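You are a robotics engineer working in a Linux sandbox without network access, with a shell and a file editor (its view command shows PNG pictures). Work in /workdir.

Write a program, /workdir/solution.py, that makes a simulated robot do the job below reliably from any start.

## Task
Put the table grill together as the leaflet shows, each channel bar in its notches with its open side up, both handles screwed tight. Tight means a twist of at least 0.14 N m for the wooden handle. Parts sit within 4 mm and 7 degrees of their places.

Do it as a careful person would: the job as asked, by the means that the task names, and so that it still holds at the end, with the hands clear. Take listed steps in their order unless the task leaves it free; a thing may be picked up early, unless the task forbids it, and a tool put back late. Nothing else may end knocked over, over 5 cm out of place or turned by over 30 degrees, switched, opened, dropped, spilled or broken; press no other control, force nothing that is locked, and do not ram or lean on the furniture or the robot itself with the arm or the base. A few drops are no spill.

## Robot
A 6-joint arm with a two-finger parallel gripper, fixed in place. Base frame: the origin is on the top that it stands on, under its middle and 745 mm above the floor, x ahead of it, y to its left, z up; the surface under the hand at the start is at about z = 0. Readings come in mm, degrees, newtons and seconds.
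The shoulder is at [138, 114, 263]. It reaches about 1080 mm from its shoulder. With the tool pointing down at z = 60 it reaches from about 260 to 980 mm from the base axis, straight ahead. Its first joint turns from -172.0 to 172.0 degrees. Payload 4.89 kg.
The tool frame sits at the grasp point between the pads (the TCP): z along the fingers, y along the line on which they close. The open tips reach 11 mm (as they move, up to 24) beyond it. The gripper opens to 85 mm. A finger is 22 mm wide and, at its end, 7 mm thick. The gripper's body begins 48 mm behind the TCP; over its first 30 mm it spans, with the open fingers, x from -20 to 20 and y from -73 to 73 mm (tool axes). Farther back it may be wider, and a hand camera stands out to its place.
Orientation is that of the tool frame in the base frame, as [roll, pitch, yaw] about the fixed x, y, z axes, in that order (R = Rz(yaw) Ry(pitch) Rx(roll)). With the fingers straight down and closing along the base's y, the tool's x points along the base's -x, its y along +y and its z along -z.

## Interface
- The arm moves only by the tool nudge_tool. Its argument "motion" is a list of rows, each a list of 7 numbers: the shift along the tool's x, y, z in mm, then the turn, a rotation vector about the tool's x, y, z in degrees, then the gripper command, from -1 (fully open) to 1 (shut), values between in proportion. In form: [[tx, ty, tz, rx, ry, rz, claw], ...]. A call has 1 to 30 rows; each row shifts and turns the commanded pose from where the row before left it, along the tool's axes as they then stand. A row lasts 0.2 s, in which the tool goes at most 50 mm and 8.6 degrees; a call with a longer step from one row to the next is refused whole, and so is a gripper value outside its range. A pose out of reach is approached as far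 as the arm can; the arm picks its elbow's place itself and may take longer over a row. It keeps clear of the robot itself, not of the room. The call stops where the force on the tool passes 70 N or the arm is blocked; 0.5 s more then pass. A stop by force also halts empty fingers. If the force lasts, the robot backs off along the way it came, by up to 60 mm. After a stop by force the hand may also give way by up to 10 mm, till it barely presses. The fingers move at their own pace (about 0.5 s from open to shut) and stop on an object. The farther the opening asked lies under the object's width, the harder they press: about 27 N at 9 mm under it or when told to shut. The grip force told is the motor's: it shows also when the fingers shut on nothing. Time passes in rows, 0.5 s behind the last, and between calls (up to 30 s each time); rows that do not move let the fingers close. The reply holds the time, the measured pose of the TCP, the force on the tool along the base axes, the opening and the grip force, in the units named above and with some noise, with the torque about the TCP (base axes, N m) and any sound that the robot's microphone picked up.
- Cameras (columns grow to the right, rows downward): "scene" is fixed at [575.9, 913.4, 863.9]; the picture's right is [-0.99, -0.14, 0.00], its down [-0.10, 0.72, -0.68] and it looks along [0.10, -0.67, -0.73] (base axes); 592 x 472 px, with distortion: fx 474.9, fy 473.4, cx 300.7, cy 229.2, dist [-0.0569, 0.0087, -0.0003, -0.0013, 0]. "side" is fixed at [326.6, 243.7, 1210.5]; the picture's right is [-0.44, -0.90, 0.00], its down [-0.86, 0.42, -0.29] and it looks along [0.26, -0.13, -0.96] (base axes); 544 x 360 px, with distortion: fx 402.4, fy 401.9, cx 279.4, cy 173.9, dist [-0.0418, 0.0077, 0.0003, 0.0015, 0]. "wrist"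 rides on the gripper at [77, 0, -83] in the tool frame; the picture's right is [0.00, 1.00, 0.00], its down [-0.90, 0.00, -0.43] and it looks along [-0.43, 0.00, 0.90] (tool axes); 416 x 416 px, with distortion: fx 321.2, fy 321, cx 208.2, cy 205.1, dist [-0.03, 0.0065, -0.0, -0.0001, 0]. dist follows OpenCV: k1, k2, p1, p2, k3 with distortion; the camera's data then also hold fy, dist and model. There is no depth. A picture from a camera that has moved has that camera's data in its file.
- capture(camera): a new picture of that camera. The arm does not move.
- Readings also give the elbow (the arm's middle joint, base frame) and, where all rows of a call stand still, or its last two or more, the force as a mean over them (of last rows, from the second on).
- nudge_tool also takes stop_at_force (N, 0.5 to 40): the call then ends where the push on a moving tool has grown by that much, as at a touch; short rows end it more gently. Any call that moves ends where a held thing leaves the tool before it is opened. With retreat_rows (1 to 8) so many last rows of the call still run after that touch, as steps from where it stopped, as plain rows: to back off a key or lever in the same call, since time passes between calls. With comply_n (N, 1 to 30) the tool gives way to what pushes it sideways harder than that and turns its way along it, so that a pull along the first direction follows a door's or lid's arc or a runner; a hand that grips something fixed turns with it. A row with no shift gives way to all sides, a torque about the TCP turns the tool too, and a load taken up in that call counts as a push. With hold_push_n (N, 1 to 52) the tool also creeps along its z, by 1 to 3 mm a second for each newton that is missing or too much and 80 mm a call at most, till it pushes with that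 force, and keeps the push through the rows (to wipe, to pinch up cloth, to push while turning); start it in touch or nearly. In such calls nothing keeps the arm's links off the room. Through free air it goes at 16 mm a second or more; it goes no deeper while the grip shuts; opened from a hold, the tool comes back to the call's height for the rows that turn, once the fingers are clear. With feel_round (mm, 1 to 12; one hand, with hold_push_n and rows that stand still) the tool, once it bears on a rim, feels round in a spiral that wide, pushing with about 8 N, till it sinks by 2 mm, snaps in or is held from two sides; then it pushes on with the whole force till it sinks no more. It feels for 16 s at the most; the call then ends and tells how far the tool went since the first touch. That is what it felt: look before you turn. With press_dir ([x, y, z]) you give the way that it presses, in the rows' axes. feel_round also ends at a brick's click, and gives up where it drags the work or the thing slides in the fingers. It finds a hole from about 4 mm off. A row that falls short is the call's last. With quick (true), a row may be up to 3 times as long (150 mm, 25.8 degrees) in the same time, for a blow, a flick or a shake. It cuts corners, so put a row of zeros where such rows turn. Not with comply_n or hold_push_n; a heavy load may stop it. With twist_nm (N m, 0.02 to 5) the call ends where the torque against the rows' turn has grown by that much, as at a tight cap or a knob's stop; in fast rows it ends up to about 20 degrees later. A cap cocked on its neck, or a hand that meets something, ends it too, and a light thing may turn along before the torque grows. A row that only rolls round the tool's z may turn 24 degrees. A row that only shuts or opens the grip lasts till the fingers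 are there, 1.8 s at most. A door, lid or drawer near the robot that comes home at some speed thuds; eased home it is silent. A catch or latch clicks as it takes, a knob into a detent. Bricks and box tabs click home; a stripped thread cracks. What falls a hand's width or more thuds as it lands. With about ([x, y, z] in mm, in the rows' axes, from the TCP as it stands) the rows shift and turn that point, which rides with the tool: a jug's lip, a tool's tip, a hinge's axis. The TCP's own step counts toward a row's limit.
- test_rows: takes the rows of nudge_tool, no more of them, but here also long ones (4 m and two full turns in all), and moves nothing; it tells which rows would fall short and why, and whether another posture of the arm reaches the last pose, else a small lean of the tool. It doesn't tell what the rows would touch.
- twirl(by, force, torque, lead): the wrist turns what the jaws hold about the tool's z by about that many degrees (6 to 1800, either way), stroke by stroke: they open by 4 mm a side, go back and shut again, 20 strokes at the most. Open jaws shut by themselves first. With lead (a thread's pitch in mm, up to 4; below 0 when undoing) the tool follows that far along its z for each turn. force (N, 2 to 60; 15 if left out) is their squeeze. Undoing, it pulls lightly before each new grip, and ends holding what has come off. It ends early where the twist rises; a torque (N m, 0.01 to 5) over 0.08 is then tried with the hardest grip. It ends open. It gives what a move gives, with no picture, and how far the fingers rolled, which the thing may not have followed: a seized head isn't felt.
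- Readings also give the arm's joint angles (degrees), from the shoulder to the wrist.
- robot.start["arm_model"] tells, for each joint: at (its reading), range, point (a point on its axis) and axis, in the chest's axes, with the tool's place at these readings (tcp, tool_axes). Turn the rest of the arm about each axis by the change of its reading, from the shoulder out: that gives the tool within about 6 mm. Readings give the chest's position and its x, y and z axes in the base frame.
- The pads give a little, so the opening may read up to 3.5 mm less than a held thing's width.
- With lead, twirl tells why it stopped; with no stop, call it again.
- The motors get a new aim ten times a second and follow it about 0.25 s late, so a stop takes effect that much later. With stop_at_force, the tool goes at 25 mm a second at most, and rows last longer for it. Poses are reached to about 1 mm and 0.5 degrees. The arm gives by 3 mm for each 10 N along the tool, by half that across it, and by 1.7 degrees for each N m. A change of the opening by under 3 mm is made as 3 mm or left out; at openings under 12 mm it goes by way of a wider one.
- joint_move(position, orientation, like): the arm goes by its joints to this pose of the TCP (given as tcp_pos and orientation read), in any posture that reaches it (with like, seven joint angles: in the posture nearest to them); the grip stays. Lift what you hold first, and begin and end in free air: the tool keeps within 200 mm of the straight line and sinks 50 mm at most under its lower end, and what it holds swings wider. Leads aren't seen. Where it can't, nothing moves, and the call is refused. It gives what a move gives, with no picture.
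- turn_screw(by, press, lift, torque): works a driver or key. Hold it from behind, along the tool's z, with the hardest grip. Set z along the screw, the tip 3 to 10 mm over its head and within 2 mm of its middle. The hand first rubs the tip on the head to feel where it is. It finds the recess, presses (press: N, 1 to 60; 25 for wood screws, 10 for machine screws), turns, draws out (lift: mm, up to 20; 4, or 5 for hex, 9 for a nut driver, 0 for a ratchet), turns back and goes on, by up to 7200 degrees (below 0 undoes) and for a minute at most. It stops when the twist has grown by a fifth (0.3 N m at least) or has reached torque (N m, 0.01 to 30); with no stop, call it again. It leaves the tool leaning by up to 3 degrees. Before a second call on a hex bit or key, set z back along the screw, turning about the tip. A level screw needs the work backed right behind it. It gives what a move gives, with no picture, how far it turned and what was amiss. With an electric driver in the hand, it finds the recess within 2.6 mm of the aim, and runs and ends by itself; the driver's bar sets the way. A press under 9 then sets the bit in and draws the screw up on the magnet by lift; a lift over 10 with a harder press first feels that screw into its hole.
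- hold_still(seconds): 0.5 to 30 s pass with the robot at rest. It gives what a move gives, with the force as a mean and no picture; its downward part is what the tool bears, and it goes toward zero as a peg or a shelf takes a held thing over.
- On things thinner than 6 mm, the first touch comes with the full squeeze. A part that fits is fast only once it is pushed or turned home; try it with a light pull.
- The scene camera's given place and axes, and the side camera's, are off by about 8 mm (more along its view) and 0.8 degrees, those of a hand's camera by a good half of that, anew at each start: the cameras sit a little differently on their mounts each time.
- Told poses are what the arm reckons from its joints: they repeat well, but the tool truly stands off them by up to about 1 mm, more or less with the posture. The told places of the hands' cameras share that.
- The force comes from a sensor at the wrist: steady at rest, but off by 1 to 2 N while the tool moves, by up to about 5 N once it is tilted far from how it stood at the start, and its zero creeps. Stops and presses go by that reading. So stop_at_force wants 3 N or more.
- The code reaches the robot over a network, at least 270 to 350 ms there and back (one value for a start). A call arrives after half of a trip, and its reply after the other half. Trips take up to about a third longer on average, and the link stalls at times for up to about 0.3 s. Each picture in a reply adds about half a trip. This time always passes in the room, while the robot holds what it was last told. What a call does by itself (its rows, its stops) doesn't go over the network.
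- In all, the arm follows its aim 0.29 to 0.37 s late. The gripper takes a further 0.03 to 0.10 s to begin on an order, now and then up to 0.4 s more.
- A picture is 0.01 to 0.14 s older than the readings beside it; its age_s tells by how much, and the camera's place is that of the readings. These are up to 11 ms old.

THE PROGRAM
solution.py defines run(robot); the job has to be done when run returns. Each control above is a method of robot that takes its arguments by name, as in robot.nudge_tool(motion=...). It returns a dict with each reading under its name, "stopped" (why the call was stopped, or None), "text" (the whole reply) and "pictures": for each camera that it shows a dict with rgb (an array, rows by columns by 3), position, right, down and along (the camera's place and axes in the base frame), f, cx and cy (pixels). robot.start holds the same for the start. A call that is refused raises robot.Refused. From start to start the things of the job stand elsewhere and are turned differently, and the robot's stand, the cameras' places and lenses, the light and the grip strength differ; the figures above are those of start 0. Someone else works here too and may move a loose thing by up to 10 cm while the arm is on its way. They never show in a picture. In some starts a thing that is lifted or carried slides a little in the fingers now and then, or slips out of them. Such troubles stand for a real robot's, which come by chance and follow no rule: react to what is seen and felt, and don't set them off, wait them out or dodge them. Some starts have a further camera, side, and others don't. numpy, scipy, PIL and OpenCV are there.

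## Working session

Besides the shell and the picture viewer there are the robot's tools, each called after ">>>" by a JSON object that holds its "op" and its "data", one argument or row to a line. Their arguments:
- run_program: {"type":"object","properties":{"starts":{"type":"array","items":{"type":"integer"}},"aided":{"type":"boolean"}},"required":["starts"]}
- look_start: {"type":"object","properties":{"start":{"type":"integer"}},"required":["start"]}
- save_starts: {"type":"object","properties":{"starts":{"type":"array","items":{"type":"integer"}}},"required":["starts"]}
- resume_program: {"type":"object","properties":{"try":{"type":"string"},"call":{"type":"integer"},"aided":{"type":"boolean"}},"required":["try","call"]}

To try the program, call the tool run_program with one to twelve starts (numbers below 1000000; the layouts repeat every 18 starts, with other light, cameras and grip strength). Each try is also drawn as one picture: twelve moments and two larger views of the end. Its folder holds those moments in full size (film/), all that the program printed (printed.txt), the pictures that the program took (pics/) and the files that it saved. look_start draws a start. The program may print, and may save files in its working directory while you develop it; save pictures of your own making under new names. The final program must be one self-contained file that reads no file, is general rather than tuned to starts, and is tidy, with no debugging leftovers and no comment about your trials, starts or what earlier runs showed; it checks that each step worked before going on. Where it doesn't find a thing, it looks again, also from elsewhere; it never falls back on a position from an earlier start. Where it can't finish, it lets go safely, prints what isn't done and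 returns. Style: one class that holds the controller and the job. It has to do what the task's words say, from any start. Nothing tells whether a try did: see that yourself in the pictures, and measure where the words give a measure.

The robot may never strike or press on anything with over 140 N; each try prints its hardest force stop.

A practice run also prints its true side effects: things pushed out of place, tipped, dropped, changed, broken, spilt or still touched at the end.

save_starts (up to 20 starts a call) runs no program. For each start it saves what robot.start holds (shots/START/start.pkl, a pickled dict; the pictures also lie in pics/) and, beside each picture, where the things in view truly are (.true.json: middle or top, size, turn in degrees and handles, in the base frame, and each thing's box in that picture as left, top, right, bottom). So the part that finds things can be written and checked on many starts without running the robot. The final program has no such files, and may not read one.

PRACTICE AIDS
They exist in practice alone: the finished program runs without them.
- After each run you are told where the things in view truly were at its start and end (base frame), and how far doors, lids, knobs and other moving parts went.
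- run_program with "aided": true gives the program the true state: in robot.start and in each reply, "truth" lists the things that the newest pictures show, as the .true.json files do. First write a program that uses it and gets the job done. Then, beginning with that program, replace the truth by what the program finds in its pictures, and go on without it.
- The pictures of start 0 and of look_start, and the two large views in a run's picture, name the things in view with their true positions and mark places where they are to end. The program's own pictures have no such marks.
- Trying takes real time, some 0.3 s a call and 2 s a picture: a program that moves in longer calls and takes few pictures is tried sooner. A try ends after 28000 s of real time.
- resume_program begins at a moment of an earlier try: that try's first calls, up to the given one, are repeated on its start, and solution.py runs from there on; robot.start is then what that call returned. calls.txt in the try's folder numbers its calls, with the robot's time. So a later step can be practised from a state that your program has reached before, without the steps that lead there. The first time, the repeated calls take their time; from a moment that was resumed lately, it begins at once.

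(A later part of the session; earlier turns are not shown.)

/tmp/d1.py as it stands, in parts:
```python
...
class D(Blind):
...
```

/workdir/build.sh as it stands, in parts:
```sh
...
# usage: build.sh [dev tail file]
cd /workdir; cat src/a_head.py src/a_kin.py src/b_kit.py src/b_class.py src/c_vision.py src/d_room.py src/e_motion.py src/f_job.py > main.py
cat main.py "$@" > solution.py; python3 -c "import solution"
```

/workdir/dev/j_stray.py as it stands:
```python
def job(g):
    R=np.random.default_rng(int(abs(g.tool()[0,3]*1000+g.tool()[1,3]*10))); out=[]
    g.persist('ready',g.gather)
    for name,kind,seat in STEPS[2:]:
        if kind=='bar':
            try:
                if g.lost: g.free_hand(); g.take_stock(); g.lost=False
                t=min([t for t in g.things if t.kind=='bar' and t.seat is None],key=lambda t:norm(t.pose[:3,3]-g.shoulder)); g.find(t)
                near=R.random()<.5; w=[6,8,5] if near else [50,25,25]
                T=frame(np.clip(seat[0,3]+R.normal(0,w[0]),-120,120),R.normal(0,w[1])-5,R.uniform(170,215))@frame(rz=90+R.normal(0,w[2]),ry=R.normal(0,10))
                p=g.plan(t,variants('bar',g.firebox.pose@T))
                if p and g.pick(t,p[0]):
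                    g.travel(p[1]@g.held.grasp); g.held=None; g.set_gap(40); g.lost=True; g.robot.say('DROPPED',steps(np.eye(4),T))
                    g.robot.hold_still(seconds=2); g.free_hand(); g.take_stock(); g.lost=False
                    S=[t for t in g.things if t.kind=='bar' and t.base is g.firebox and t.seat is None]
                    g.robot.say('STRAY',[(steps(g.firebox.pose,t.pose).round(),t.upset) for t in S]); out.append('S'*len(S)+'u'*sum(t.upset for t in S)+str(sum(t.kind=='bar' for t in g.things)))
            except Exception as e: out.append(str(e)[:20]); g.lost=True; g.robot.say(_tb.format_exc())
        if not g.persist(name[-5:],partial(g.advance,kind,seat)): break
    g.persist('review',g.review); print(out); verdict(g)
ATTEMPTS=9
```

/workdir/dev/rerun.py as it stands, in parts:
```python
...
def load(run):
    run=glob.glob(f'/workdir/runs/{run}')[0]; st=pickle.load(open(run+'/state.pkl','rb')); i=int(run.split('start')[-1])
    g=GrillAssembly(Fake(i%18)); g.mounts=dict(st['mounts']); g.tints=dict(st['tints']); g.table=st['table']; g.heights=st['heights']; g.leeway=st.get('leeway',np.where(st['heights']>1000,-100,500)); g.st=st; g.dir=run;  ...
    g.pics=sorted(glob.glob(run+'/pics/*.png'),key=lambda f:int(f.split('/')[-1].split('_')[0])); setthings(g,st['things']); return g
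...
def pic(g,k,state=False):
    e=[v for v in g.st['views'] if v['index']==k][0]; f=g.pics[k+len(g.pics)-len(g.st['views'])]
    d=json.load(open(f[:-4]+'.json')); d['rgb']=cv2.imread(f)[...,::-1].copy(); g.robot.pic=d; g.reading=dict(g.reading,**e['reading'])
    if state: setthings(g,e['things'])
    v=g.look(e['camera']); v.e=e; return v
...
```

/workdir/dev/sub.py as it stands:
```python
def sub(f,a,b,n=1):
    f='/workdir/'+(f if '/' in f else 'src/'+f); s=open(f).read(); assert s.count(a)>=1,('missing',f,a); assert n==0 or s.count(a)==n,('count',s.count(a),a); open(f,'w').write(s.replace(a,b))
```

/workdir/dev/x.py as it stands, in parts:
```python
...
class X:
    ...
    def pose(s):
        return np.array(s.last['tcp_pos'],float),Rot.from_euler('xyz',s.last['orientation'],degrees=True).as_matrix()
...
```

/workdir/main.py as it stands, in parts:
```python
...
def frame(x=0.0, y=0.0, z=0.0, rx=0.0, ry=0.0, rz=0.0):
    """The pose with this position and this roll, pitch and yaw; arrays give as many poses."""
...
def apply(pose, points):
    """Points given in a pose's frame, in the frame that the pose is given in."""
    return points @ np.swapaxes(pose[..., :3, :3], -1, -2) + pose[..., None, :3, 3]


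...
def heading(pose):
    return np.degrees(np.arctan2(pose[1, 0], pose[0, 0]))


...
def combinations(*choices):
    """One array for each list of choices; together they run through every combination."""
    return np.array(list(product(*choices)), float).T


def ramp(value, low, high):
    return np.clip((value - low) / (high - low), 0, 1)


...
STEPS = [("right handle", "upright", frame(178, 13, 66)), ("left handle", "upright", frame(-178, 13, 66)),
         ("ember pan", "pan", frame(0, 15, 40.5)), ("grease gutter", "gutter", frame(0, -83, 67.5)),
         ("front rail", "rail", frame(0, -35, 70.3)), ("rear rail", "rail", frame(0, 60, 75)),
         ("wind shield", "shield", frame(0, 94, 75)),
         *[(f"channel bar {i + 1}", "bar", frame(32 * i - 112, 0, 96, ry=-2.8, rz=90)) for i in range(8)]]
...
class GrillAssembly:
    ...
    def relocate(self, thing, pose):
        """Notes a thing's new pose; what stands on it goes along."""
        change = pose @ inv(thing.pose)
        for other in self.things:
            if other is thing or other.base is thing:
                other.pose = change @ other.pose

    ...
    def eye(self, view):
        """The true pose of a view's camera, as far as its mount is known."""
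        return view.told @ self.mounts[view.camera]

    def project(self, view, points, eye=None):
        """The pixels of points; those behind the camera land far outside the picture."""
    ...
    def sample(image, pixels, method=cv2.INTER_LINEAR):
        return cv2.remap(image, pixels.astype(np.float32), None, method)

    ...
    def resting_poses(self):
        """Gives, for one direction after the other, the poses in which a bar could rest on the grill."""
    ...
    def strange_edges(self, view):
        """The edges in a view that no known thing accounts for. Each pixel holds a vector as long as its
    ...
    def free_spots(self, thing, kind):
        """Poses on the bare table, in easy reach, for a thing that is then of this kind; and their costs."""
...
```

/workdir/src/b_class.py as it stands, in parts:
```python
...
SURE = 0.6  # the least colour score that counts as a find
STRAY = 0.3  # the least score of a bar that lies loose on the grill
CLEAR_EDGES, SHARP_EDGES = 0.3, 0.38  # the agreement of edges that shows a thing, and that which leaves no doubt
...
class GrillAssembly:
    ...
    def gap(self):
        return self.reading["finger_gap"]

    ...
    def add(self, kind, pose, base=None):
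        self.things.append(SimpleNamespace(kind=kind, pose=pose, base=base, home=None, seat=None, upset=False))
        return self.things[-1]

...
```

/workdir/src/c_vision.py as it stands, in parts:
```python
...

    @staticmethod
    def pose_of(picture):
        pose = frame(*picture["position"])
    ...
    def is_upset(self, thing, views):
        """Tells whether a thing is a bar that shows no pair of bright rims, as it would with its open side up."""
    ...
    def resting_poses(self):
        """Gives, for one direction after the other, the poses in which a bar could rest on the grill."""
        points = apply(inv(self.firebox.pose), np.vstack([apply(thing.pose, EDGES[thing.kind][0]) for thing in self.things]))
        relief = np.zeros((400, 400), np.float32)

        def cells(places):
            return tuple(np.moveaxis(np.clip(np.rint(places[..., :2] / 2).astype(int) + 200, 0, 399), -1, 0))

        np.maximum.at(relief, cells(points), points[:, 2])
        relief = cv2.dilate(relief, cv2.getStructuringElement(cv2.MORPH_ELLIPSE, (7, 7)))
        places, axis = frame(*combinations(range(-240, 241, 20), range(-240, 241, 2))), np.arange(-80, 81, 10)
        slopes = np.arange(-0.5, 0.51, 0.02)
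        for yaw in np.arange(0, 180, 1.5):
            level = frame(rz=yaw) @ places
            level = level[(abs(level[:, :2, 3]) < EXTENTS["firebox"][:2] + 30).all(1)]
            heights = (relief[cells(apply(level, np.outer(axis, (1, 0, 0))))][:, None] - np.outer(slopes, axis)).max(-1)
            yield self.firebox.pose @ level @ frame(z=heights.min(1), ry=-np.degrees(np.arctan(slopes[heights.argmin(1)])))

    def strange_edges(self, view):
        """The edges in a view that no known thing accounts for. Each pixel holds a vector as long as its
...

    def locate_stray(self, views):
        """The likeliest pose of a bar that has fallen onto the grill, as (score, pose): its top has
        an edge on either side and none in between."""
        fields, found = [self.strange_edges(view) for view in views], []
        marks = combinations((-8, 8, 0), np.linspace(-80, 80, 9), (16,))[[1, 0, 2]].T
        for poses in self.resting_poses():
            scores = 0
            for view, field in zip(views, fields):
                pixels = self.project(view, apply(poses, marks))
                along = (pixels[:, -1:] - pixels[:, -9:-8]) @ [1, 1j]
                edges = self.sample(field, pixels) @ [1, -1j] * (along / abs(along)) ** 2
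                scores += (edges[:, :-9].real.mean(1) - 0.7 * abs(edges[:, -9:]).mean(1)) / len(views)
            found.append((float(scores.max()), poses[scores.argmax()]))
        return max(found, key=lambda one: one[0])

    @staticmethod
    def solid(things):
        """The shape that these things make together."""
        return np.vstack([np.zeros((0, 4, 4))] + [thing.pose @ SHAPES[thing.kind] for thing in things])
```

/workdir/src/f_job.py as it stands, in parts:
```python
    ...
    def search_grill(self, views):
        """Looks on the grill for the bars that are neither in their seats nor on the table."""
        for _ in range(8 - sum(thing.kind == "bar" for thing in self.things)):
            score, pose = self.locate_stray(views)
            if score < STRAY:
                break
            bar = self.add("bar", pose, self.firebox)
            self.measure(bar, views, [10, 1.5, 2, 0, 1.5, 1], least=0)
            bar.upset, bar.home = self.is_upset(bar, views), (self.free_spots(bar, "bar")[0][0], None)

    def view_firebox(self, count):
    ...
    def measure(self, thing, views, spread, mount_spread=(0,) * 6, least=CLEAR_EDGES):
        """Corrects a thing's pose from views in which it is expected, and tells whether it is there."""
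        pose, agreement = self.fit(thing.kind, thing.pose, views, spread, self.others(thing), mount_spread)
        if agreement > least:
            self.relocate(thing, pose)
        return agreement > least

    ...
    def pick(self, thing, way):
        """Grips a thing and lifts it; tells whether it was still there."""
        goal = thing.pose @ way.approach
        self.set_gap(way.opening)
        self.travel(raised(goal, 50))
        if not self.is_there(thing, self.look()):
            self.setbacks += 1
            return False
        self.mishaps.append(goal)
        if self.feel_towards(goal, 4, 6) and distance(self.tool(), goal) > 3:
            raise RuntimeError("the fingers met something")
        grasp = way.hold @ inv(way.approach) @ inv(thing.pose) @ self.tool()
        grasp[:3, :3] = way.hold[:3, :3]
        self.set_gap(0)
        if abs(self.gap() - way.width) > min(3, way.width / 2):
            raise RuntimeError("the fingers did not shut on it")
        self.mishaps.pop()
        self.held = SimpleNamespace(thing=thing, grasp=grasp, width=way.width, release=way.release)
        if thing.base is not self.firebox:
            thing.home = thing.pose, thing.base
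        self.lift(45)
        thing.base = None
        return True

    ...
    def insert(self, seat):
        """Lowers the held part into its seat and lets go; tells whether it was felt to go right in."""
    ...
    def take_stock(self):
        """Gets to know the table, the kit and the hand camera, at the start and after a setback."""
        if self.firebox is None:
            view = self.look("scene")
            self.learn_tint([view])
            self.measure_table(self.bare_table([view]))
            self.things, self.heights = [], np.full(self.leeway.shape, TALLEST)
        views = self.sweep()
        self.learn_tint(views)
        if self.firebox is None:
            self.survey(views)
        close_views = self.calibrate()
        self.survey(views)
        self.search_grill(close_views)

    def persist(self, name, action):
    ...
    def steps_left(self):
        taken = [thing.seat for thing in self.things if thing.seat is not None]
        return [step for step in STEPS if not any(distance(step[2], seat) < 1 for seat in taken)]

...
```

```bash
cd /workdir && cat dev/off.py | head -30; cat > dev/t18.py <<'E'
from rerun import *
import re
def cal(run):
    L=open(f'/workdir/runs/{run}/log.txt').read().split('\n'); return sorted({int(re.search(r'p(\d+)\]',l)[1]) for l in L if 'fit firebox 5' in l})
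def prep(a):
    run,k=a; g=load(run); nxt=[v for v in g.st['views'] if v['index']==k+1]; g.mounts=dict((nxt[0] if nxt else g.st)['mounts']); V=[pic(g,j,True) for j in range(k-4,k+1)]
    if nxt: g.relocate(g.firebox,[t for t in nxt[0]['things'] if t['kind']=='firebox'][0]['pose'])
    g.things=[t for t in g.things if t is g.firebox or (t.base is g.firebox and t.seat is not None)]
    T=[t for v in V for t in v.e['truth'] or [] if t['name']=='channel bar' and t['centre'][2]>70]
    T=[t for t in T if all(norm(apply(u.pose,np.array([[0,0,8.]]))[0]-t['centre'])>6 for u in g.things if u.kind=='bar')]
    return g,V,(T[0] if T else None)
POS=[('028_start58',k) for k in(83,151,195)]+[('028_start60',k) for k in(59,81,131,153,219,307)]+[('028_start63',k) for k in(59,103,125,147,169,257,345)]+[('028_start67',k) for k in(59,114,147,169,213,257)]
NEG=[(r,cal(r)[-1]) for r in('027_start62','027_start65','027_start69','021_start8','021_start14','021_start1','021_start12','021_start17','028_start67')]+[(r,cal(r)[-2]) for r in('027_start62','027_start69','021_start8')]
def errs(P,T):
    mid=apply(P,np.array([[0,0,8.]]))[0]; return np.r_[P[:3,:3].T@(mid-T['centre']),(heading(P)-T['yaw']-90+90)%180-90].round()
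if __name__=='__main__':
    ims=[]
    for a in [POS[i] for i in (0,2,3,6,12,14,19,20)]:
        g,V,T=prep(a); row=[]
        for v in V[:1]+V[1:4]:
            c=g.project(v,np.array([T['centre']],float))[0].round().astype(int); im=np.pad(v.lens['rgb'][...,::-1],((200,200),(200,200),(0,0)))[c[1]+85:c[1]+315,c[0]+85:c[0]+315]
            row.append(cv2.resize(im,(230,230)) if im.size else np.zeros((230,230,3),np.uint8))
        ims.append(np.hstack(row)); print(a,T['tilt'],T['yaw']-heading(g.firebox.pose))
    cv2.imwrite('/workdir/v/m.png',np.hstack([np.vstack(ims[:4]),np.vstack(ims[4:])]))
E
cd dev && python3 t18.py
```

```text
import sys,json,pickle,glob,time; sys.path.insert(0,'/workdir')
from main import *
CAM=np.eye(4); CAM[:3,:3]=Rotation.from_matrix(np.array([[0,1,0],[-0.902,0,-0.432],[-0.432,0,0.902]]).T).as_matrix(); CAM[:3,3]=77,0,-83
KIND={'table grill firebox':'firebox','ember pan':'pan','grease gutter':'gutter','notched rail':'rail','wind shield':'shield','channel bar':'bar','wooden handle':'handle'}
class Fake:
    Refused=KeyError
    def __init__(s,i=1): s.start=pickle.load(open(f'/workdir/shots/{i}/start.pkl','rb')); s.pic=None
    def capture(s,camera): return {'pictures':{camera:s.pic or s.start['pictures'][camera]}}
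def view(g,png,gap=85):
    d=json.load(open(png[:-4]+'.json')); d['rgb']=cv2.imread(png)[...,::-1].copy(); g.robot.pic=d
    cam=png[:-4].split('_')[-1]
    if cam=='wrist':
        T=frame(*d['position']); T[:3,:3]=Rotation.from_matrix(np.array([d['right'],d['down'],d['along']]).T).as_matrix(); T=T@inv(CAM)
        g.reading=dict(g.reading,tcp_pos=T[:3,3],orientation=Rotation.from_matrix(T[:3,:3]).as_euler('xyz',degrees=True),finger_gap=gap)
    return g.look(cam)
def thing_of(t):
    k=KIND[t['name']]; yaw=t['yaw']+(90 if k=='bar' else 180 if k=='handle' else 0)
    return SimpleNamespace(kind=k,pose=frame(*t['centre'][:2],t['foot_top_z'][0],rz=yaw))
def truth(i):
    th={}
    for f in glob.glob(f'/workdir/shots/{i%18}/pics/*.true.json'):
        for t in json.load(open(f))['things']: th[(t['name'],tuple(t['centre']))]=t
    out=[thing_of(t) for t in th.values()]
    sh=[t for t in out if t.kind=='shield'][0]; r=min([t for t in out if t.kind=='rail'],key=lambda t:norm(t.pose[:2,3]-sh.pose[:2,3]))
    T=raised(r.pose,-9)
    if steps(T,sh.pose)[1]<0: T=T@frame(rz=180)
    return out+[SimpleNamespace(kind='rack',pose=T)]
def err(kind,T,P):
    c=[steps(T,P)]+([steps(T,P@frame(rz=180))] if kind in SYMMETRIC else [])
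    return min(c,key=lambda s:abs(s[5]))Traceback (most recent call last):
  File "/workdir/dev/t18.py", line 13, in <module>
    NEG=[(r,cal(r)[-1]) for r in('027_start62','027_start65','027_start69','021_start8','021_start14','021_start1','021_start12','021_start17','028_start67')]+[(r,cal(r)[-2]) for r in('027_start62','027_start69','021_start8')]
            ~~~~~~^^^^
IndexError: list index out of range
```

View /workdir/v/m.png

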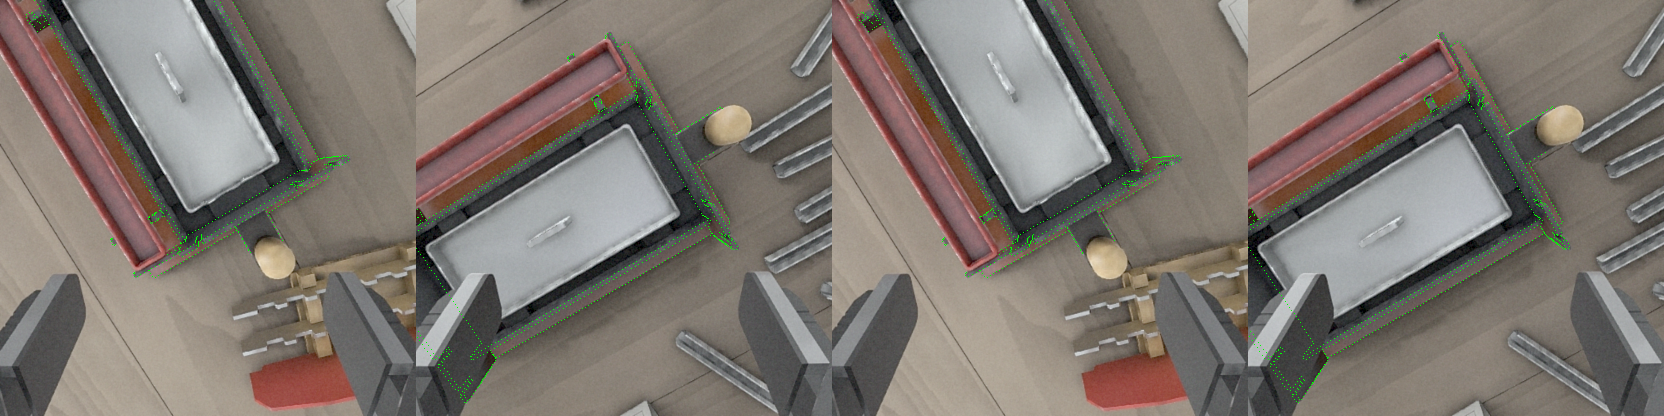

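```bash
cd /workdir/dev && sed -i "s/^NEG=.*/NEG=[(r,k) for r in('027_start62','027_start65','027_start69','021_start8','021_start14','021_start1','021_start17') for k in cal(r)[-2:]]+[('028_start67',300),('028_start67',380)]/" t18.py && python3 t18.py
```

```text
('028_start58', 83) 42 338.9203254644118
('028_start58', 195) 17 341.83026926825187
('028_start60', 59) 16 -330.6322986287645
('028_start60', 153) 43 -329.5651881941585
('028_start63', 147) 41 -179.80384470362824
('028_start63', 257) 46 -179.63585860610095
('028_start67', 169) 24 0.6761008958612535
('028_start67', 213) 32 1.7134101635671186
```

View /workdir/v/m.png

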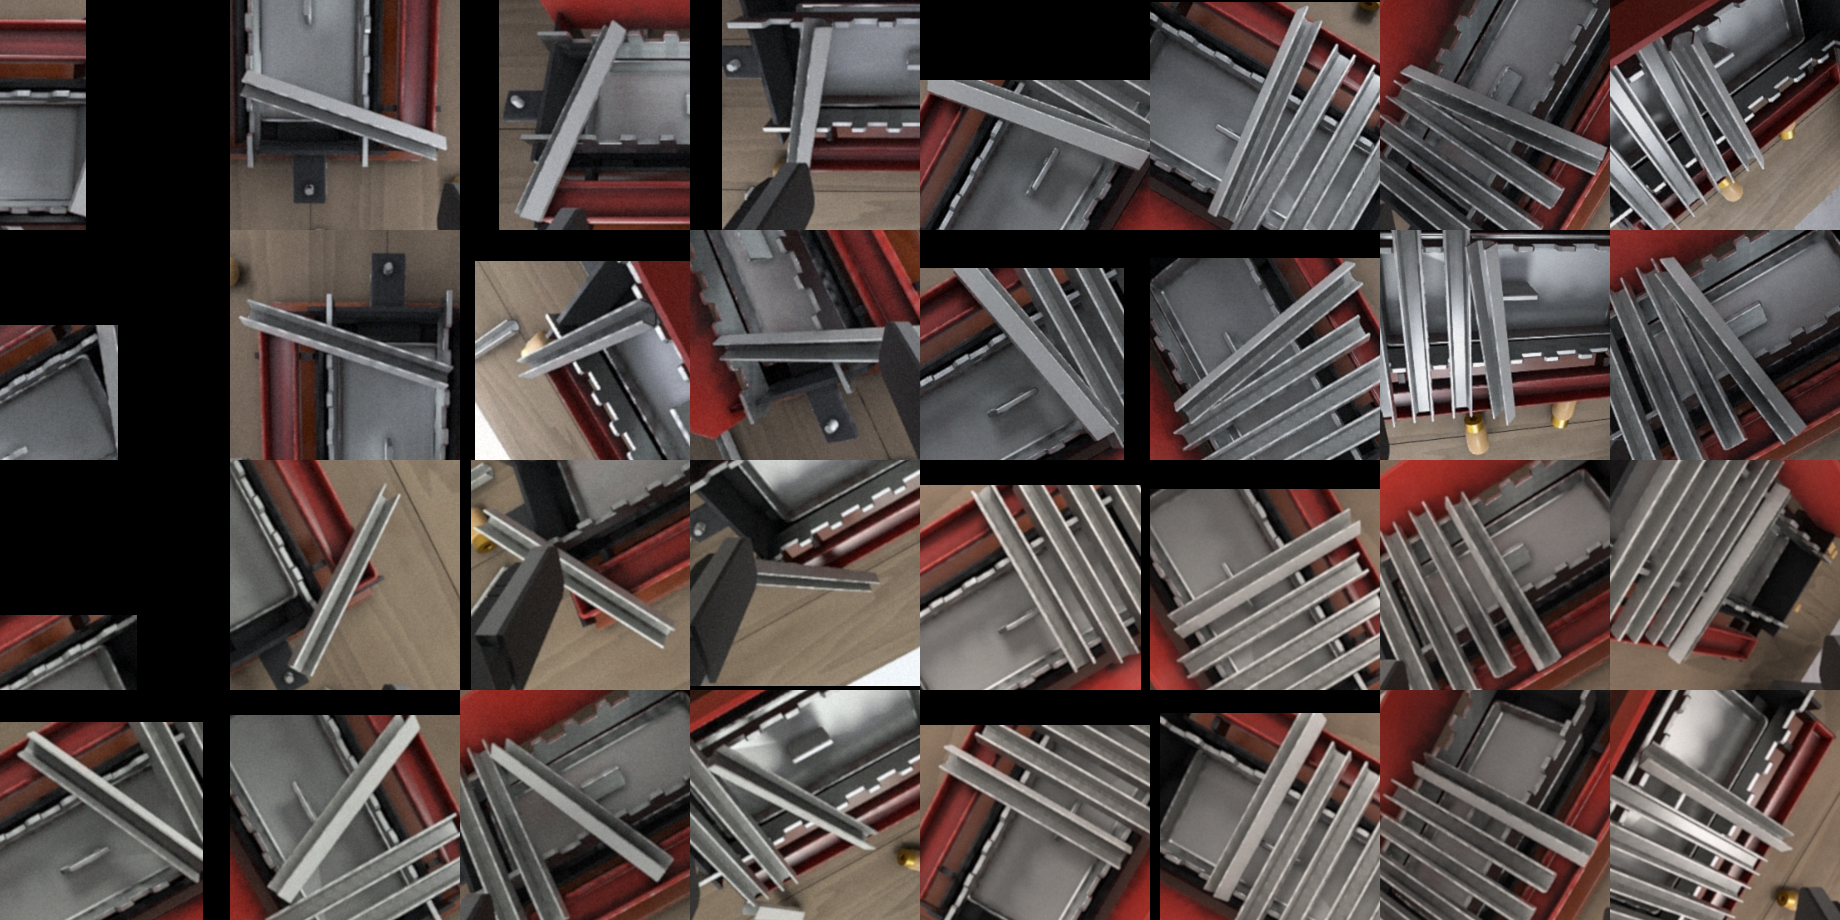

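```bash
cd /workdir/dev && cat > t19.py <<'E'
from t18 import *
def scorer(g,V,fields,mid=0.0,top=3):
    marks=np.array([[x,y,z] for y,z in((-8,8),(8,8),(-8,-8),(8,-8)) for x in np.linspace(-80,80,9)],float)
    def f(poses):
        tot=0
        for v,F in zip(V,fields):
            px=g.project(v,apply(poses,marks)); al=(px[:,8:9]-px[:,:1])@[1,1j]
            e=(g.sample(F,px)@[1,-1j]*(al/abs(al))**2).real.reshape(-1,4,9).mean(-1)
            depth=apply(inv(poses),g.eye(v)[None,:3,3])[:,0]@marks[4::9].T
            tot+=(e*(depth>depth.min(1,keepdims=True))).sum(1)/3
        return tot/len(V)
    return f
def one(a):
    g,V,T=prep(a); t0=time.time(); fields=[g.strange_edges(v) for v in V]; f=scorer(g,V,fields); R=np.random.default_rng(0); C=[]; F=inv(g.firebox.pose)
    for poses in g.resting_poses():
        poses=poses[poses[:,2,3]>55]
        P=(poses[:,None]@(frame(z=np.array([8,8,8,8]),rx=np.array([0,22,45,-22])))).reshape(-1,4,4); s=f(P); C.append((s.max(),P[s.argmax()]))
    C.sort(key=lambda c:-c[0]); s0=C[0][0]; D=[]
    for s,P in C[:12]:
        for w in (1,1,.7,.5,.3,.2):
            S=R.normal(0,w,(300,6))*[8,1.5,2,10,1.5,1]; S[0]=0; Q=P@frame(*S.T); q=f(Q); P,s=Q[q.argmax()],q.max()
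        D.append((s,P))
    s,P=max(D,key=lambda c:c[0]); e=Rotation.from_matrix((F@P)[:3,:3]).as_euler('xyz',degrees=True)
    return f"{a[0][4:]} p{a[1]} first {s0:.2f} score {s:.2f} at {(F@P)[:3,3].round()} {e.round()} "+(f"ERR {errs(P@frame(z=-8),T)} tilt {T['tilt']}" if T else 'none')+f" {time.time()-t0:.0f}s"
if __name__=='__main__':
    from multiprocessing import Pool
    np.set_printoptions(suppress=True)
    with Pool(2) as p:
        for r in p.imap(one,POS+NEG): print(r,flush=True)
E
OMP_NUM_THREADS=1 timeout 570 python3 t19.py
```

```text
start58 p83 first 0.25 score 0.39 at [-105.  -17.  107.] [47. -3. 72.] ERR [ 2.  1. -0.  3.] tilt 42 18s
start58 p151 first 0.39 score 0.47 at [-107.  -22.  107.] [53. -2. 70.] ERR [-2. -0. -0.  0.] tilt 34 18s
start58 p195 first 0.34 score 0.40 at [-108.  -24.  106.] [-21.  -2.  72.] ERR [-3.  1. -1.  0.] tilt 17 18s
start60 p59 first 0.30 score 0.35 at [-117.  -68.  105.] [ -5. -14. 121.] ERR [ 1. -1.  2.  2.] tilt 16 18s
start60 p81 first 0.25 score 0.31 at [-119.  -71.  105.] [ 88. -15. 115.] ERR [1. 2. 1. 1.] tilt 16 18s
start60 p131 first 0.43 score 0.46 at [-77.   2. 115.] [  6.  -4. 100.] ERR [-1.  0.  1. -0.] tilt 3 18s
start60 p153 first 0.47 score 0.62 at [-26. -15. 109.] [ 45.  -7. 114.] ERR [-3. -0.  1. -6.] tilt 43 18s
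start60 p219 first 0.43 score 0.59 at [-27. -13. 110.] [-46.  -7. 114.] ERR [-1. -1.  0. -7.] tilt 44 18s
start60 p307 first 0.40 score 0.61 at [-29.  -9. 111.] [ 36.  -7. 115.] ERR [ 2. -0.  1. -4.] tilt 32 18s
start63 p59 first 0.35 score 0.41 at [-107.  -15.  108.] [ 2. -9. 80.] ERR [-1. -1.  3.  0.] tilt 9 17s
start63 p103 first 0.43 score 0.50 at [-79. -11. 106.] [ 2. -3. 90.] ERR [-0. -2.  3. -0.] tilt 3 17s
start63 p125 first 0.50 score 0.61 at [-15. -52. 101.] [ 4. -8. 91.] ERR [-1. -1.  2. -0.] tilt 7 17s
start63 p147 first 0.48 score 0.56 at [-19. -12. 109.] [46. -9. 97.] ERR [1. 1. 1. 7.] tilt 41 19s
start63 p169 first 0.39 score 0.50 at [-21. -13. 109.] [41. -8. 99.] ERR [2. 0. 0. 9.] tilt 47 19s
start63 p257 first 0.36 score 0.49 at [-21. -19. 108.] [39. -9. 99.] ERR [-2.  1.  0.  9.] tilt 46 18s
start63 p345 first 0.39 score 0.47 at [-20. -21. 108.] [35. -8. 99.] ERR [-3. -0.  0.  9.] tilt 47 19s
start67 p59 first 0.34 score 0.39 at [-116.  -64.   99.] [ 9. -7. 83.] ERR [-1. -0.  0. 82.] tilt 89 18s
start67 p114 first 0.46 score 0.50 at [-80.   4. 105.] [ 4. -3. 89.] ERR [-1. -1. -0. 88.] tilt 90 19s
start67 p147 first 0.52 score 0.60 at [-24.  -3. 114.] [-4. -4. 74.] ERR [-1. -0. -0. -0.] tilt 3 19s
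start67 p169 first 0.47 score 0.58 at [-15.  -9. 105.] [30. -3. 90.] ERR [ 3. -2.  0. -1.] tilt 24 19s
start67 p213 first 0.42 score 0.55 at [ 17. -14. 105.] [33. -3. 90.] ERR [ 1. -1.  1. -2.] tilt 32 18s
start67 p257 first 0.46 score 0.49 at [  4.  25. 136.] [-15. -19. 125.] ERR [ 1. -0.  2.  6.] tilt 27 18s
start62 p182 first 0.14 score 0.16 at [ 26. -88. 116.] [ 3.  0. -0.] none 19s
start62 p200 first 0.13 score 0.17 at [-32. 118.  54.] [16. 22.  6.] none 19s
start65 p16 first 0.20 score 0.23 at [ 78. 137.  79.] [ 35.  25. 157.] none 13s
start65 p78 first 0.24 score 0.33 at [-10. -97.  84.] [-17.  -0.  -0.] none 18s
start69 p121 first 0.26 score 0.37 at [ 21. -76. 103.] [ 18.   0. 180.] none 19s
start69 p154 first 0.18 score 0.20 at [ 15. -87. 118.] [2. 1. 1.] none 19s
start67 p300 first 0.14 score 0.18 at [233.  45.  58.] [58. 31.  3.] none 18s
start67 p380 first 0.11 score 0.16 at [-40.  -4. 117.] [10. -2. 90.] none 17s
```

```bash
cd /workdir && cat > /tmp/e1.py <<'E'
import sys; sys.path.insert(0,'/workdir/dev')
from sub import sub
s=open('/workdir/src/c_vision.py').read()
a=s.index('    def locate_stray'); b=s.index('    @staticmethod\n    def solid')
s=s[:a]+'''    def locate_stray(self, views):
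        """The likeliest place of a bar that has fallen onto the grill, as (score, pose of its middle).
        Three of its four long edges show in each view. Lines along the grill count less, as it has many."""
        fields = [self.strange_edges(view) for view in views]
        marks = combinations((-8, 8), (-8, 8), np.linspace(-80, 80, 9))[[2, 0, 1]].T

        def best_of(poses):
            scores = -0.12 * ramp(abs(poses[:, :3, 0] @ self.firebox.pose[:3, 0]), 0.96, 0.99)
            for view, field in zip(views, fields):
                pixels = self.project(view, apply(poses, marks))
                along = (pixels[:, 8:9] - pixels[:, :1]) @ [1, 1j]
                edges = (self.sample(field, pixels) @ [1, -1j] * (along / abs(along)) ** 2).real.reshape(-1, 4, 9)
                nearness = apply(inv(poses), self.eye(view)[None, :3, 3]) @ marks[4::9].T
                scores += (edges.mean(-1) * (nearness > nearness.min(-1, keepdims=True))[:, 0]).sum(1) / 3 / len(views)
            return float(scores.max()), poses[scores.argmax()]

        rolls = frame(z=8, rx=np.array([-22, 0, 22, 45]))
        found = [best_of((poses[:, None] @ rolls).reshape(-1, 4, 4)) for poses in self.resting_poses()]
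        for share in (1, 1, 0.7, 0.5, 0.3, 0.2):
            changes = frame(*self.random.normal(0, share * np.array([8, 1.5, 2, 10, 1.5, 1]), (300, 6)).T)
            found = [best_of(pose @ changes) for _, pose in sorted(found, key=lambda one: -one[0])[:12]]
        return max(found, key=lambda one: one[0])

'''+s[b:]
open('/workdir/src/c_vision.py','w').write(s)
sub('c_vision.py','''            heights = (relief[cells(apply(level, np.outer(axis, (1, 0, 0))))][:, None] - np.outer(slopes, axis)).max(-1)
            yield self.firebox.pose @ level @ frame(z=heights.min(1), ry=-np.degrees(np.arctan(slopes[heights.argmin(1)])))
''','''            heights = (relief[cells(apply(level, np.outer(axis, (1, 0, 0))))][:, None] - np.outer(slopes, axis)).max(-1)
            poses = level @ frame(z=heights.min(1), ry=-np.degrees(np.arctan(slopes[heights.argmin(1)])))
            yield self.firebox.pose @ poses[poses[:, 2, 3] > 35]
''')
sub('f_job.py','''            bar = self.add("bar", pose, self.firebox)
            self.measure(bar, views, [10, 1.5, 2, 0, 1.5, 1], least=0)
            bar.upset, bar.home = self.is_upset(bar, views), (self.free_spots(bar, "bar")[0][0], None)
''','''            roll = np.degrees(np.arctan2(pose[2, 1], pose[2, 2]))
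            bar = self.add("bar", pose @ frame(rx=-roll) @ frame(z=-8), self.firebox)
            bar.upset = abs((roll + 45) % 90 - 45) > 12 or self.is_upset(bar, views)
            bar.home = self.free_spots(bar, "bar")[0][0], None
            if not bar.upset:
                self.measure(bar, views, [4, 1.5, 2, 0, 1.5, 1])
''')
sub('f_job.py','''        if abs(self.gap() - way.width) > min(3, way.width / 2):''','''        if abs(self.gap() - way.width - 2 * thing.upset) > min(3, way.width / 2) + 2 * thing.upset:''')
sub('b_class.py','STRAY = 0.3 ','STRAY = 0.28 ')
E
python3 /tmp/e1.py && sed -i 's/^ATTEMPTS=9/ATTEMPTS=7/' dev/j_stray.py && ./build.sh dev/log.py dev/j_stray.py && cd dev && cat > t20.py <<'E'
from t18 import *
def one(a):
    g,V,T=prep(a); t0=time.time(); s,P=g.locate_stray(V); F=inv(g.firebox.pose); e=Rotation.from_matrix((F@P)[:3,:3]).as_euler('xyz',degrees=True)
    return f"{a[0][4:]} p{a[1]} score {s:.2f} at {(F@P)[:3,3].round()} {e.round()} "+(f"ERR {errs(P@frame(z=-8),T)} tilt {T['tilt']}" if T else 'none')+f" {time.time()-t0:.0f}s"
if __name__=='__main__':
    from multiprocessing import Pool
    np.set_printoptions(suppress=True)
    N=[(r,k) for r in('027_start62','027_start65','027_start69','027_start59','027_start61','027_start66','027_start58','027_start60','027_start63','027_start64','027_start67') for k in cal(r)[1:][-3:]]
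    with Pool(2) as p:
        for r in p.imap(one,POS[:5]+POS[-6:]+N): print(r,flush=True)
E
OMP_NUM_THREADS=1 timeout 570 python3 t20.py
```

```text
start58 p83 score 0.39 at [-105.  -17.  107.] [46. -3. 72.] ERR [ 1.  1. -0.  3.] tilt 42 20s
start58 p151 score 0.47 at [-107.  -21.  107.] [54. -2. 70.] ERR [-1. -0. -0.  0.] tilt 34 20s
start58 p195 score 0.40 at [-109.  -24.  106.] [-22.  -2.  72.] ERR [-3.  1. -1.  0.] tilt 17 18s
start60 p59 score 0.35 at [-117.  -69.  106.] [ -5. -14. 121.] ERR [ 1. -1.  3.  2.] tilt 16 19s
start60 p81 score 0.31 at [-119.  -71.  105.] [ -3. -15. 115.] ERR [ 1. -1.  2.  1.] tilt 16 18s
start67 p59 score 0.39 at [-116.  -64.   99.] [ 9. -7. 83.] ERR [-1. -0.  0. 82.] tilt 89 18s
start67 p114 score 0.50 at [-80.   4. 104.] [ 3. -2. 89.] ERR [-0. -1. -1. 88.] tilt 90 19s
start67 p147 score 0.60 at [-24.  -3. 114.] [-3. -4. 74.] ERR [-2. -0.  0. -0.] tilt 3 18s
start67 p169 score 0.58 at [-15.  -9. 104.] [30. -3. 90.] ERR [ 3. -2. -0. -1.] tilt 24 20s
start67 p213 score 0.55 at [ 17. -15. 106.] [34. -3. 90.] ERR [-0. -1.  1. -2.] tilt 32 19s
start67 p257 score 0.49 at [  4.  26. 136.] [-14. -19. 125.] ERR [ 1. -1.  1.  6.] tilt 27 19s
start62 p97 score 0.36 at [-11. 140.  50.] [25. 21. 16.] none 18s
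start62 p182 score 0.16 at [ 25. 115.  56.] [-20.  20. 174.] none 20s
start62 p200 score 0.18 at [-33. 118.  53.] [20. 20.  6.] none 19s
start65 p78 score 0.30 at [-269.  -82.   43.] [ 58. -27.  14.] none 20s
start69 p61 score 0.56 at [ -35. -140.   35.] [ 23. -28. 169.] none 18s
start69 p121 score 0.31 at [ 25. -78.  99.] [ 44. -12. 168.] none 20s
start69 p154 score 0.20 at [ 51. -78.  96.] [ 17. -29. 171.] none 19s
start59 p304 score 0.24 at [-208.    3.   75.] [ 44.  23. 177.] none 16s
start59 p322 score 0.21 at [-29. -37.  56.] [ 21. -27. 171.] none 17s
start59 p340 score 0.26 at [-26. -36.  54.] [ 24. -22. 171.] none 16s
start61 p362 score 0.35 at [-119.  -15.  109.] [-4. -3. 91.] ERR [ 4.  7.  8. -1.] tilt 4 18s
start61 p378 score 0.30 at [-152.  -34.  112.] [54. -4. 89.] ERR [ -4.  32. -26.  -6.] tilt 4 18s
start61 p394 score 0.26 at [  33. -158.   62.] [ 25. -31.  40.] ERR [  -2. -193.   40.  -57.] tilt 4 17s
start66 p286 score 0.32 at [ 29. -39.  45.] [-6. 16. -4.] none 17s
start66 p302 score 0.32 at [  4. -37.  44.] [82. 18. -4.] none 17s
start66 p318 score 0.33 at [-34. -38.  44.] [  11.   17. -176.] none 17s
start64 p52 score 0.40 at [  45. -187.   27.] [ -1. -25.  67.] none 17s
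```

```bash
cd /workdir && cat > /tmp/e1.py <<'E'
import sys; sys.path.insert(0,'/workdir/dev')
from sub import sub
sub('c_vision.py','poses[:, 2, 3] > 35]','poses[:, 2, 3] > 75]')
sub('c_vision.py','-0.12 * ramp(abs(poses[:, :3, 0] @ self.firebox.pose[:3, 0]), 0.96, 0.99)','-0.14 * ramp(abs(poses[:, :3, 0] @ self.firebox.pose[:3, 0]), 0.88, 0.95)')
E
python3 /tmp/e1.py && ./build.sh dev/log.py dev/j_stray.py && cd dev && sed -i 's/POS\[:5\]+POS\[-6:\]+N/POS[3:5]+POS[-6:-5]+N/' t20.py && OMP_NUM_THREADS=1 timeout 570 python3 t20.py
```

```text
start60 p59 score 0.35 at [-117.  -69.  106.] [ -5. -14. 121.] ERR [ 1. -1.  3.  2.] tilt 16 16s
start60 p81 score 0.31 at [-119.  -71.  105.] [ -3. -15. 115.] ERR [ 1. -1.  2.  1.] tilt 16 17s
start67 p59 score 0.39 at [-116.  -64.   99.] [ 9. -7. 83.] ERR [-1. -0.  0. 82.] tilt 89 17s
start62 p97 score 0.33 at [-20. 133.  57.] [13. 27. 19.] none 9s
start62 p182 score 0.13 at [ -76. -113.   99.] [ 35. -25.  33.] none 19s
start62 p200 score 0.15 at [-26.  -7. 118.] [-13.  -3.  90.] none 19s
start65 p78 score 0.28 at [ 20. -84.  71.] [ 18. -30. 170.] none 18s
start69 p61 score 0.44 at [ -46. -124.   62.] [72. 28. -2.] none 9s
start69 p121 score 0.30 at [  8. -87.  67.] [-21. -27.  10.] none 18s
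start69 p154 score 0.20 at [ 52. -78.  97.] [ 18. -28. 172.] none 18s
start59 p304 score 0.22 at [-219.   10.   82.] [ -1.  28. 176.] none 8s
start59 p322 score 0.20 at [ 43. -33.  64.] [-22. -27.  10.] none 8s
start59 p340 score 0.24 at [-47. -33.  61.] [ 24. -27. 169.] none 8s
start61 p362 score 0.35 at [-119.  -15.  109.] [-4. -3. 91.] ERR [ 4.  7.  8. -1.] tilt 4 18s
start61 p378 score 0.30 at [-152.  -34.  112.] [54. -4. 89.] ERR [ -4.  32. -26.  -6.] tilt 4 18s
start61 p394 score 0.28 at [  -0. -126.   88.] [-21. -26.  26.] ERR [  41. -116.  -83.  -72.] tilt 4 17s
start66 p286 score 0.29 at [-29. -30.  60.] [ 39. -25. 165.] none 9s
start66 p302 score 0.29 at [ 35. -32.  55.] [ 54. -25.  14.] none 9s
start66 p318 score 0.27 at [-27. -32.  55.] [ 32. -25. 166.] none 9s
start64 p52 score 0.30 at [-27. -32.  55.] [ 30. -25. 166.] none 9s
```

```bash
cd /workdir && cat > /tmp/e1.py <<'E'
import sys; sys.path.insert(0,'/workdir/dev')
from sub import sub
sub('c_vision.py','''            poses = level @ frame(z=heights.min(1), ry=-np.degrees(np.arctan(slopes[heights.argmin(1)])))
            yield self.firebox.pose @ poses[poses[:, 2, 3] > 75]
''','''            z, pitch = heights.min(1), -np.degrees(np.arctan(slopes[heights.argmin(1)]))
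            rests = (z > 70) & (abs(pitch) < 22)
            if rests.any():
                yield self.firebox.pose @ level[rests] @ frame(z=z[rests], ry=pitch[rests])
''')
E
python3 /tmp/e1.py && ./build.sh dev/log.py dev/j_stray.py && cd dev && OMP_NUM_THREADS=1 timeout 570 python3 t20.py
```

```text
start60 p59 score 0.35 at [-117.  -69.  106.] [ -5. -14. 121.] ERR [ 1. -1.  3.  2.] tilt 16 9s
start60 p81 score 0.31 at [-119.  -71.  105.] [ -3. -15. 115.] ERR [ 1. -1.  2.  1.] tilt 16 10s
start67 p59 score 0.39 at [-116.  -64.   99.] [ 9. -7. 83.] ERR [-1. -0.  0. 82.] tilt 89 10s
start62 p97 score 0.25 at [ -64. -123.   63.] [  6. -32. 140.] none 6s
start62 p182 score 0.13 at [ -6.  -4. 119.] [20. -4. 89.] none 12s
start62 p200 score 0.17 at [-26.  -4. 115.] [12. -0. 90.] none 12s
start65 p78 score 0.25 at [-14. -82.  79.] [ 18. -28. 171.] none 10s
start69 p61 score 0.40 at [ -49. -113.   54.] [-46. -21. 160.] none 5s
start69 p121 score 0.28 at [ 18. -81.  83.] [ 21. -27. 170.] none 10s
start69 p154 score 0.17 at [-56.  -6. 117.] [13. -3. 90.] none 11s
start59 p304 score 0.13 at [ 21. 104.  63.] [ 64.  24. 164.] none 5s
start59 p322 score 0.15 at [204.  41.  70.] [-34.  19.  65.] none 5s
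start59 p340 score 0.13 at [195.   5.  78.] [-23.  -8. 103.] none 5s
start61 p362 score 0.35 at [-119.  -15.  109.] [-4. -3. 91.] ERR [ 4.  7.  8. -1.] tilt 4 10s
start61 p378 score 0.30 at [-152.  -34.  112.] [54. -4. 89.] ERR [ -4.  32. -26.  -6.] tilt 4 10s
start61 p394 score 0.25 at [-115.  -25.  100.] [58. -0. 91.] ERR [-0.  2. -8. -7.] tilt 4 9s
start66 p286 score 0.18 at [-33.  96.  78.] [-32.  23.  17.] none 5s
start66 p302 score 0.17 at [ 69. -12.  86.] [-27. -19.  23.] none 4s
start66 p318 score 0.20 at [ 58. -22.  82.] [-32. -20.  22.] none 5s
start64 p52 score 0.29 at [  53. -162.   62.] [ 23. -18.  58.] none 5s
```

```bash
cd /workdir && cat > /tmp/e1.py <<'E'
import sys; sys.path.insert(0,'/workdir/dev')
from sub import sub
sub('b_class.py','STRAY = 0.28 ','STRAY = 0.3 ')
sub('f_job.py','''        self.search_grill(close_views)
''','''        if all(kind == "bar" for _, kind, _ in self.steps_left()):
            self.search_grill(close_views)
''')
E
python3 /tmp/e1.py && cat > dev/j_stray2.py <<'E'
_all=STEPS; STEPS=STEPS[2:]
E
./build.sh dev/log.py dev/j_stray.py dev/j_stray2.py && sed -i 's/for name,kind,seat in STEPS\[2:\]/for name,kind,seat in STEPS/' dev/j_stray.py && ./build.sh dev/log.py dev/j_stray.py dev/j_stray2.py && python3 -c "import solution"
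```

```text
(no output)
```

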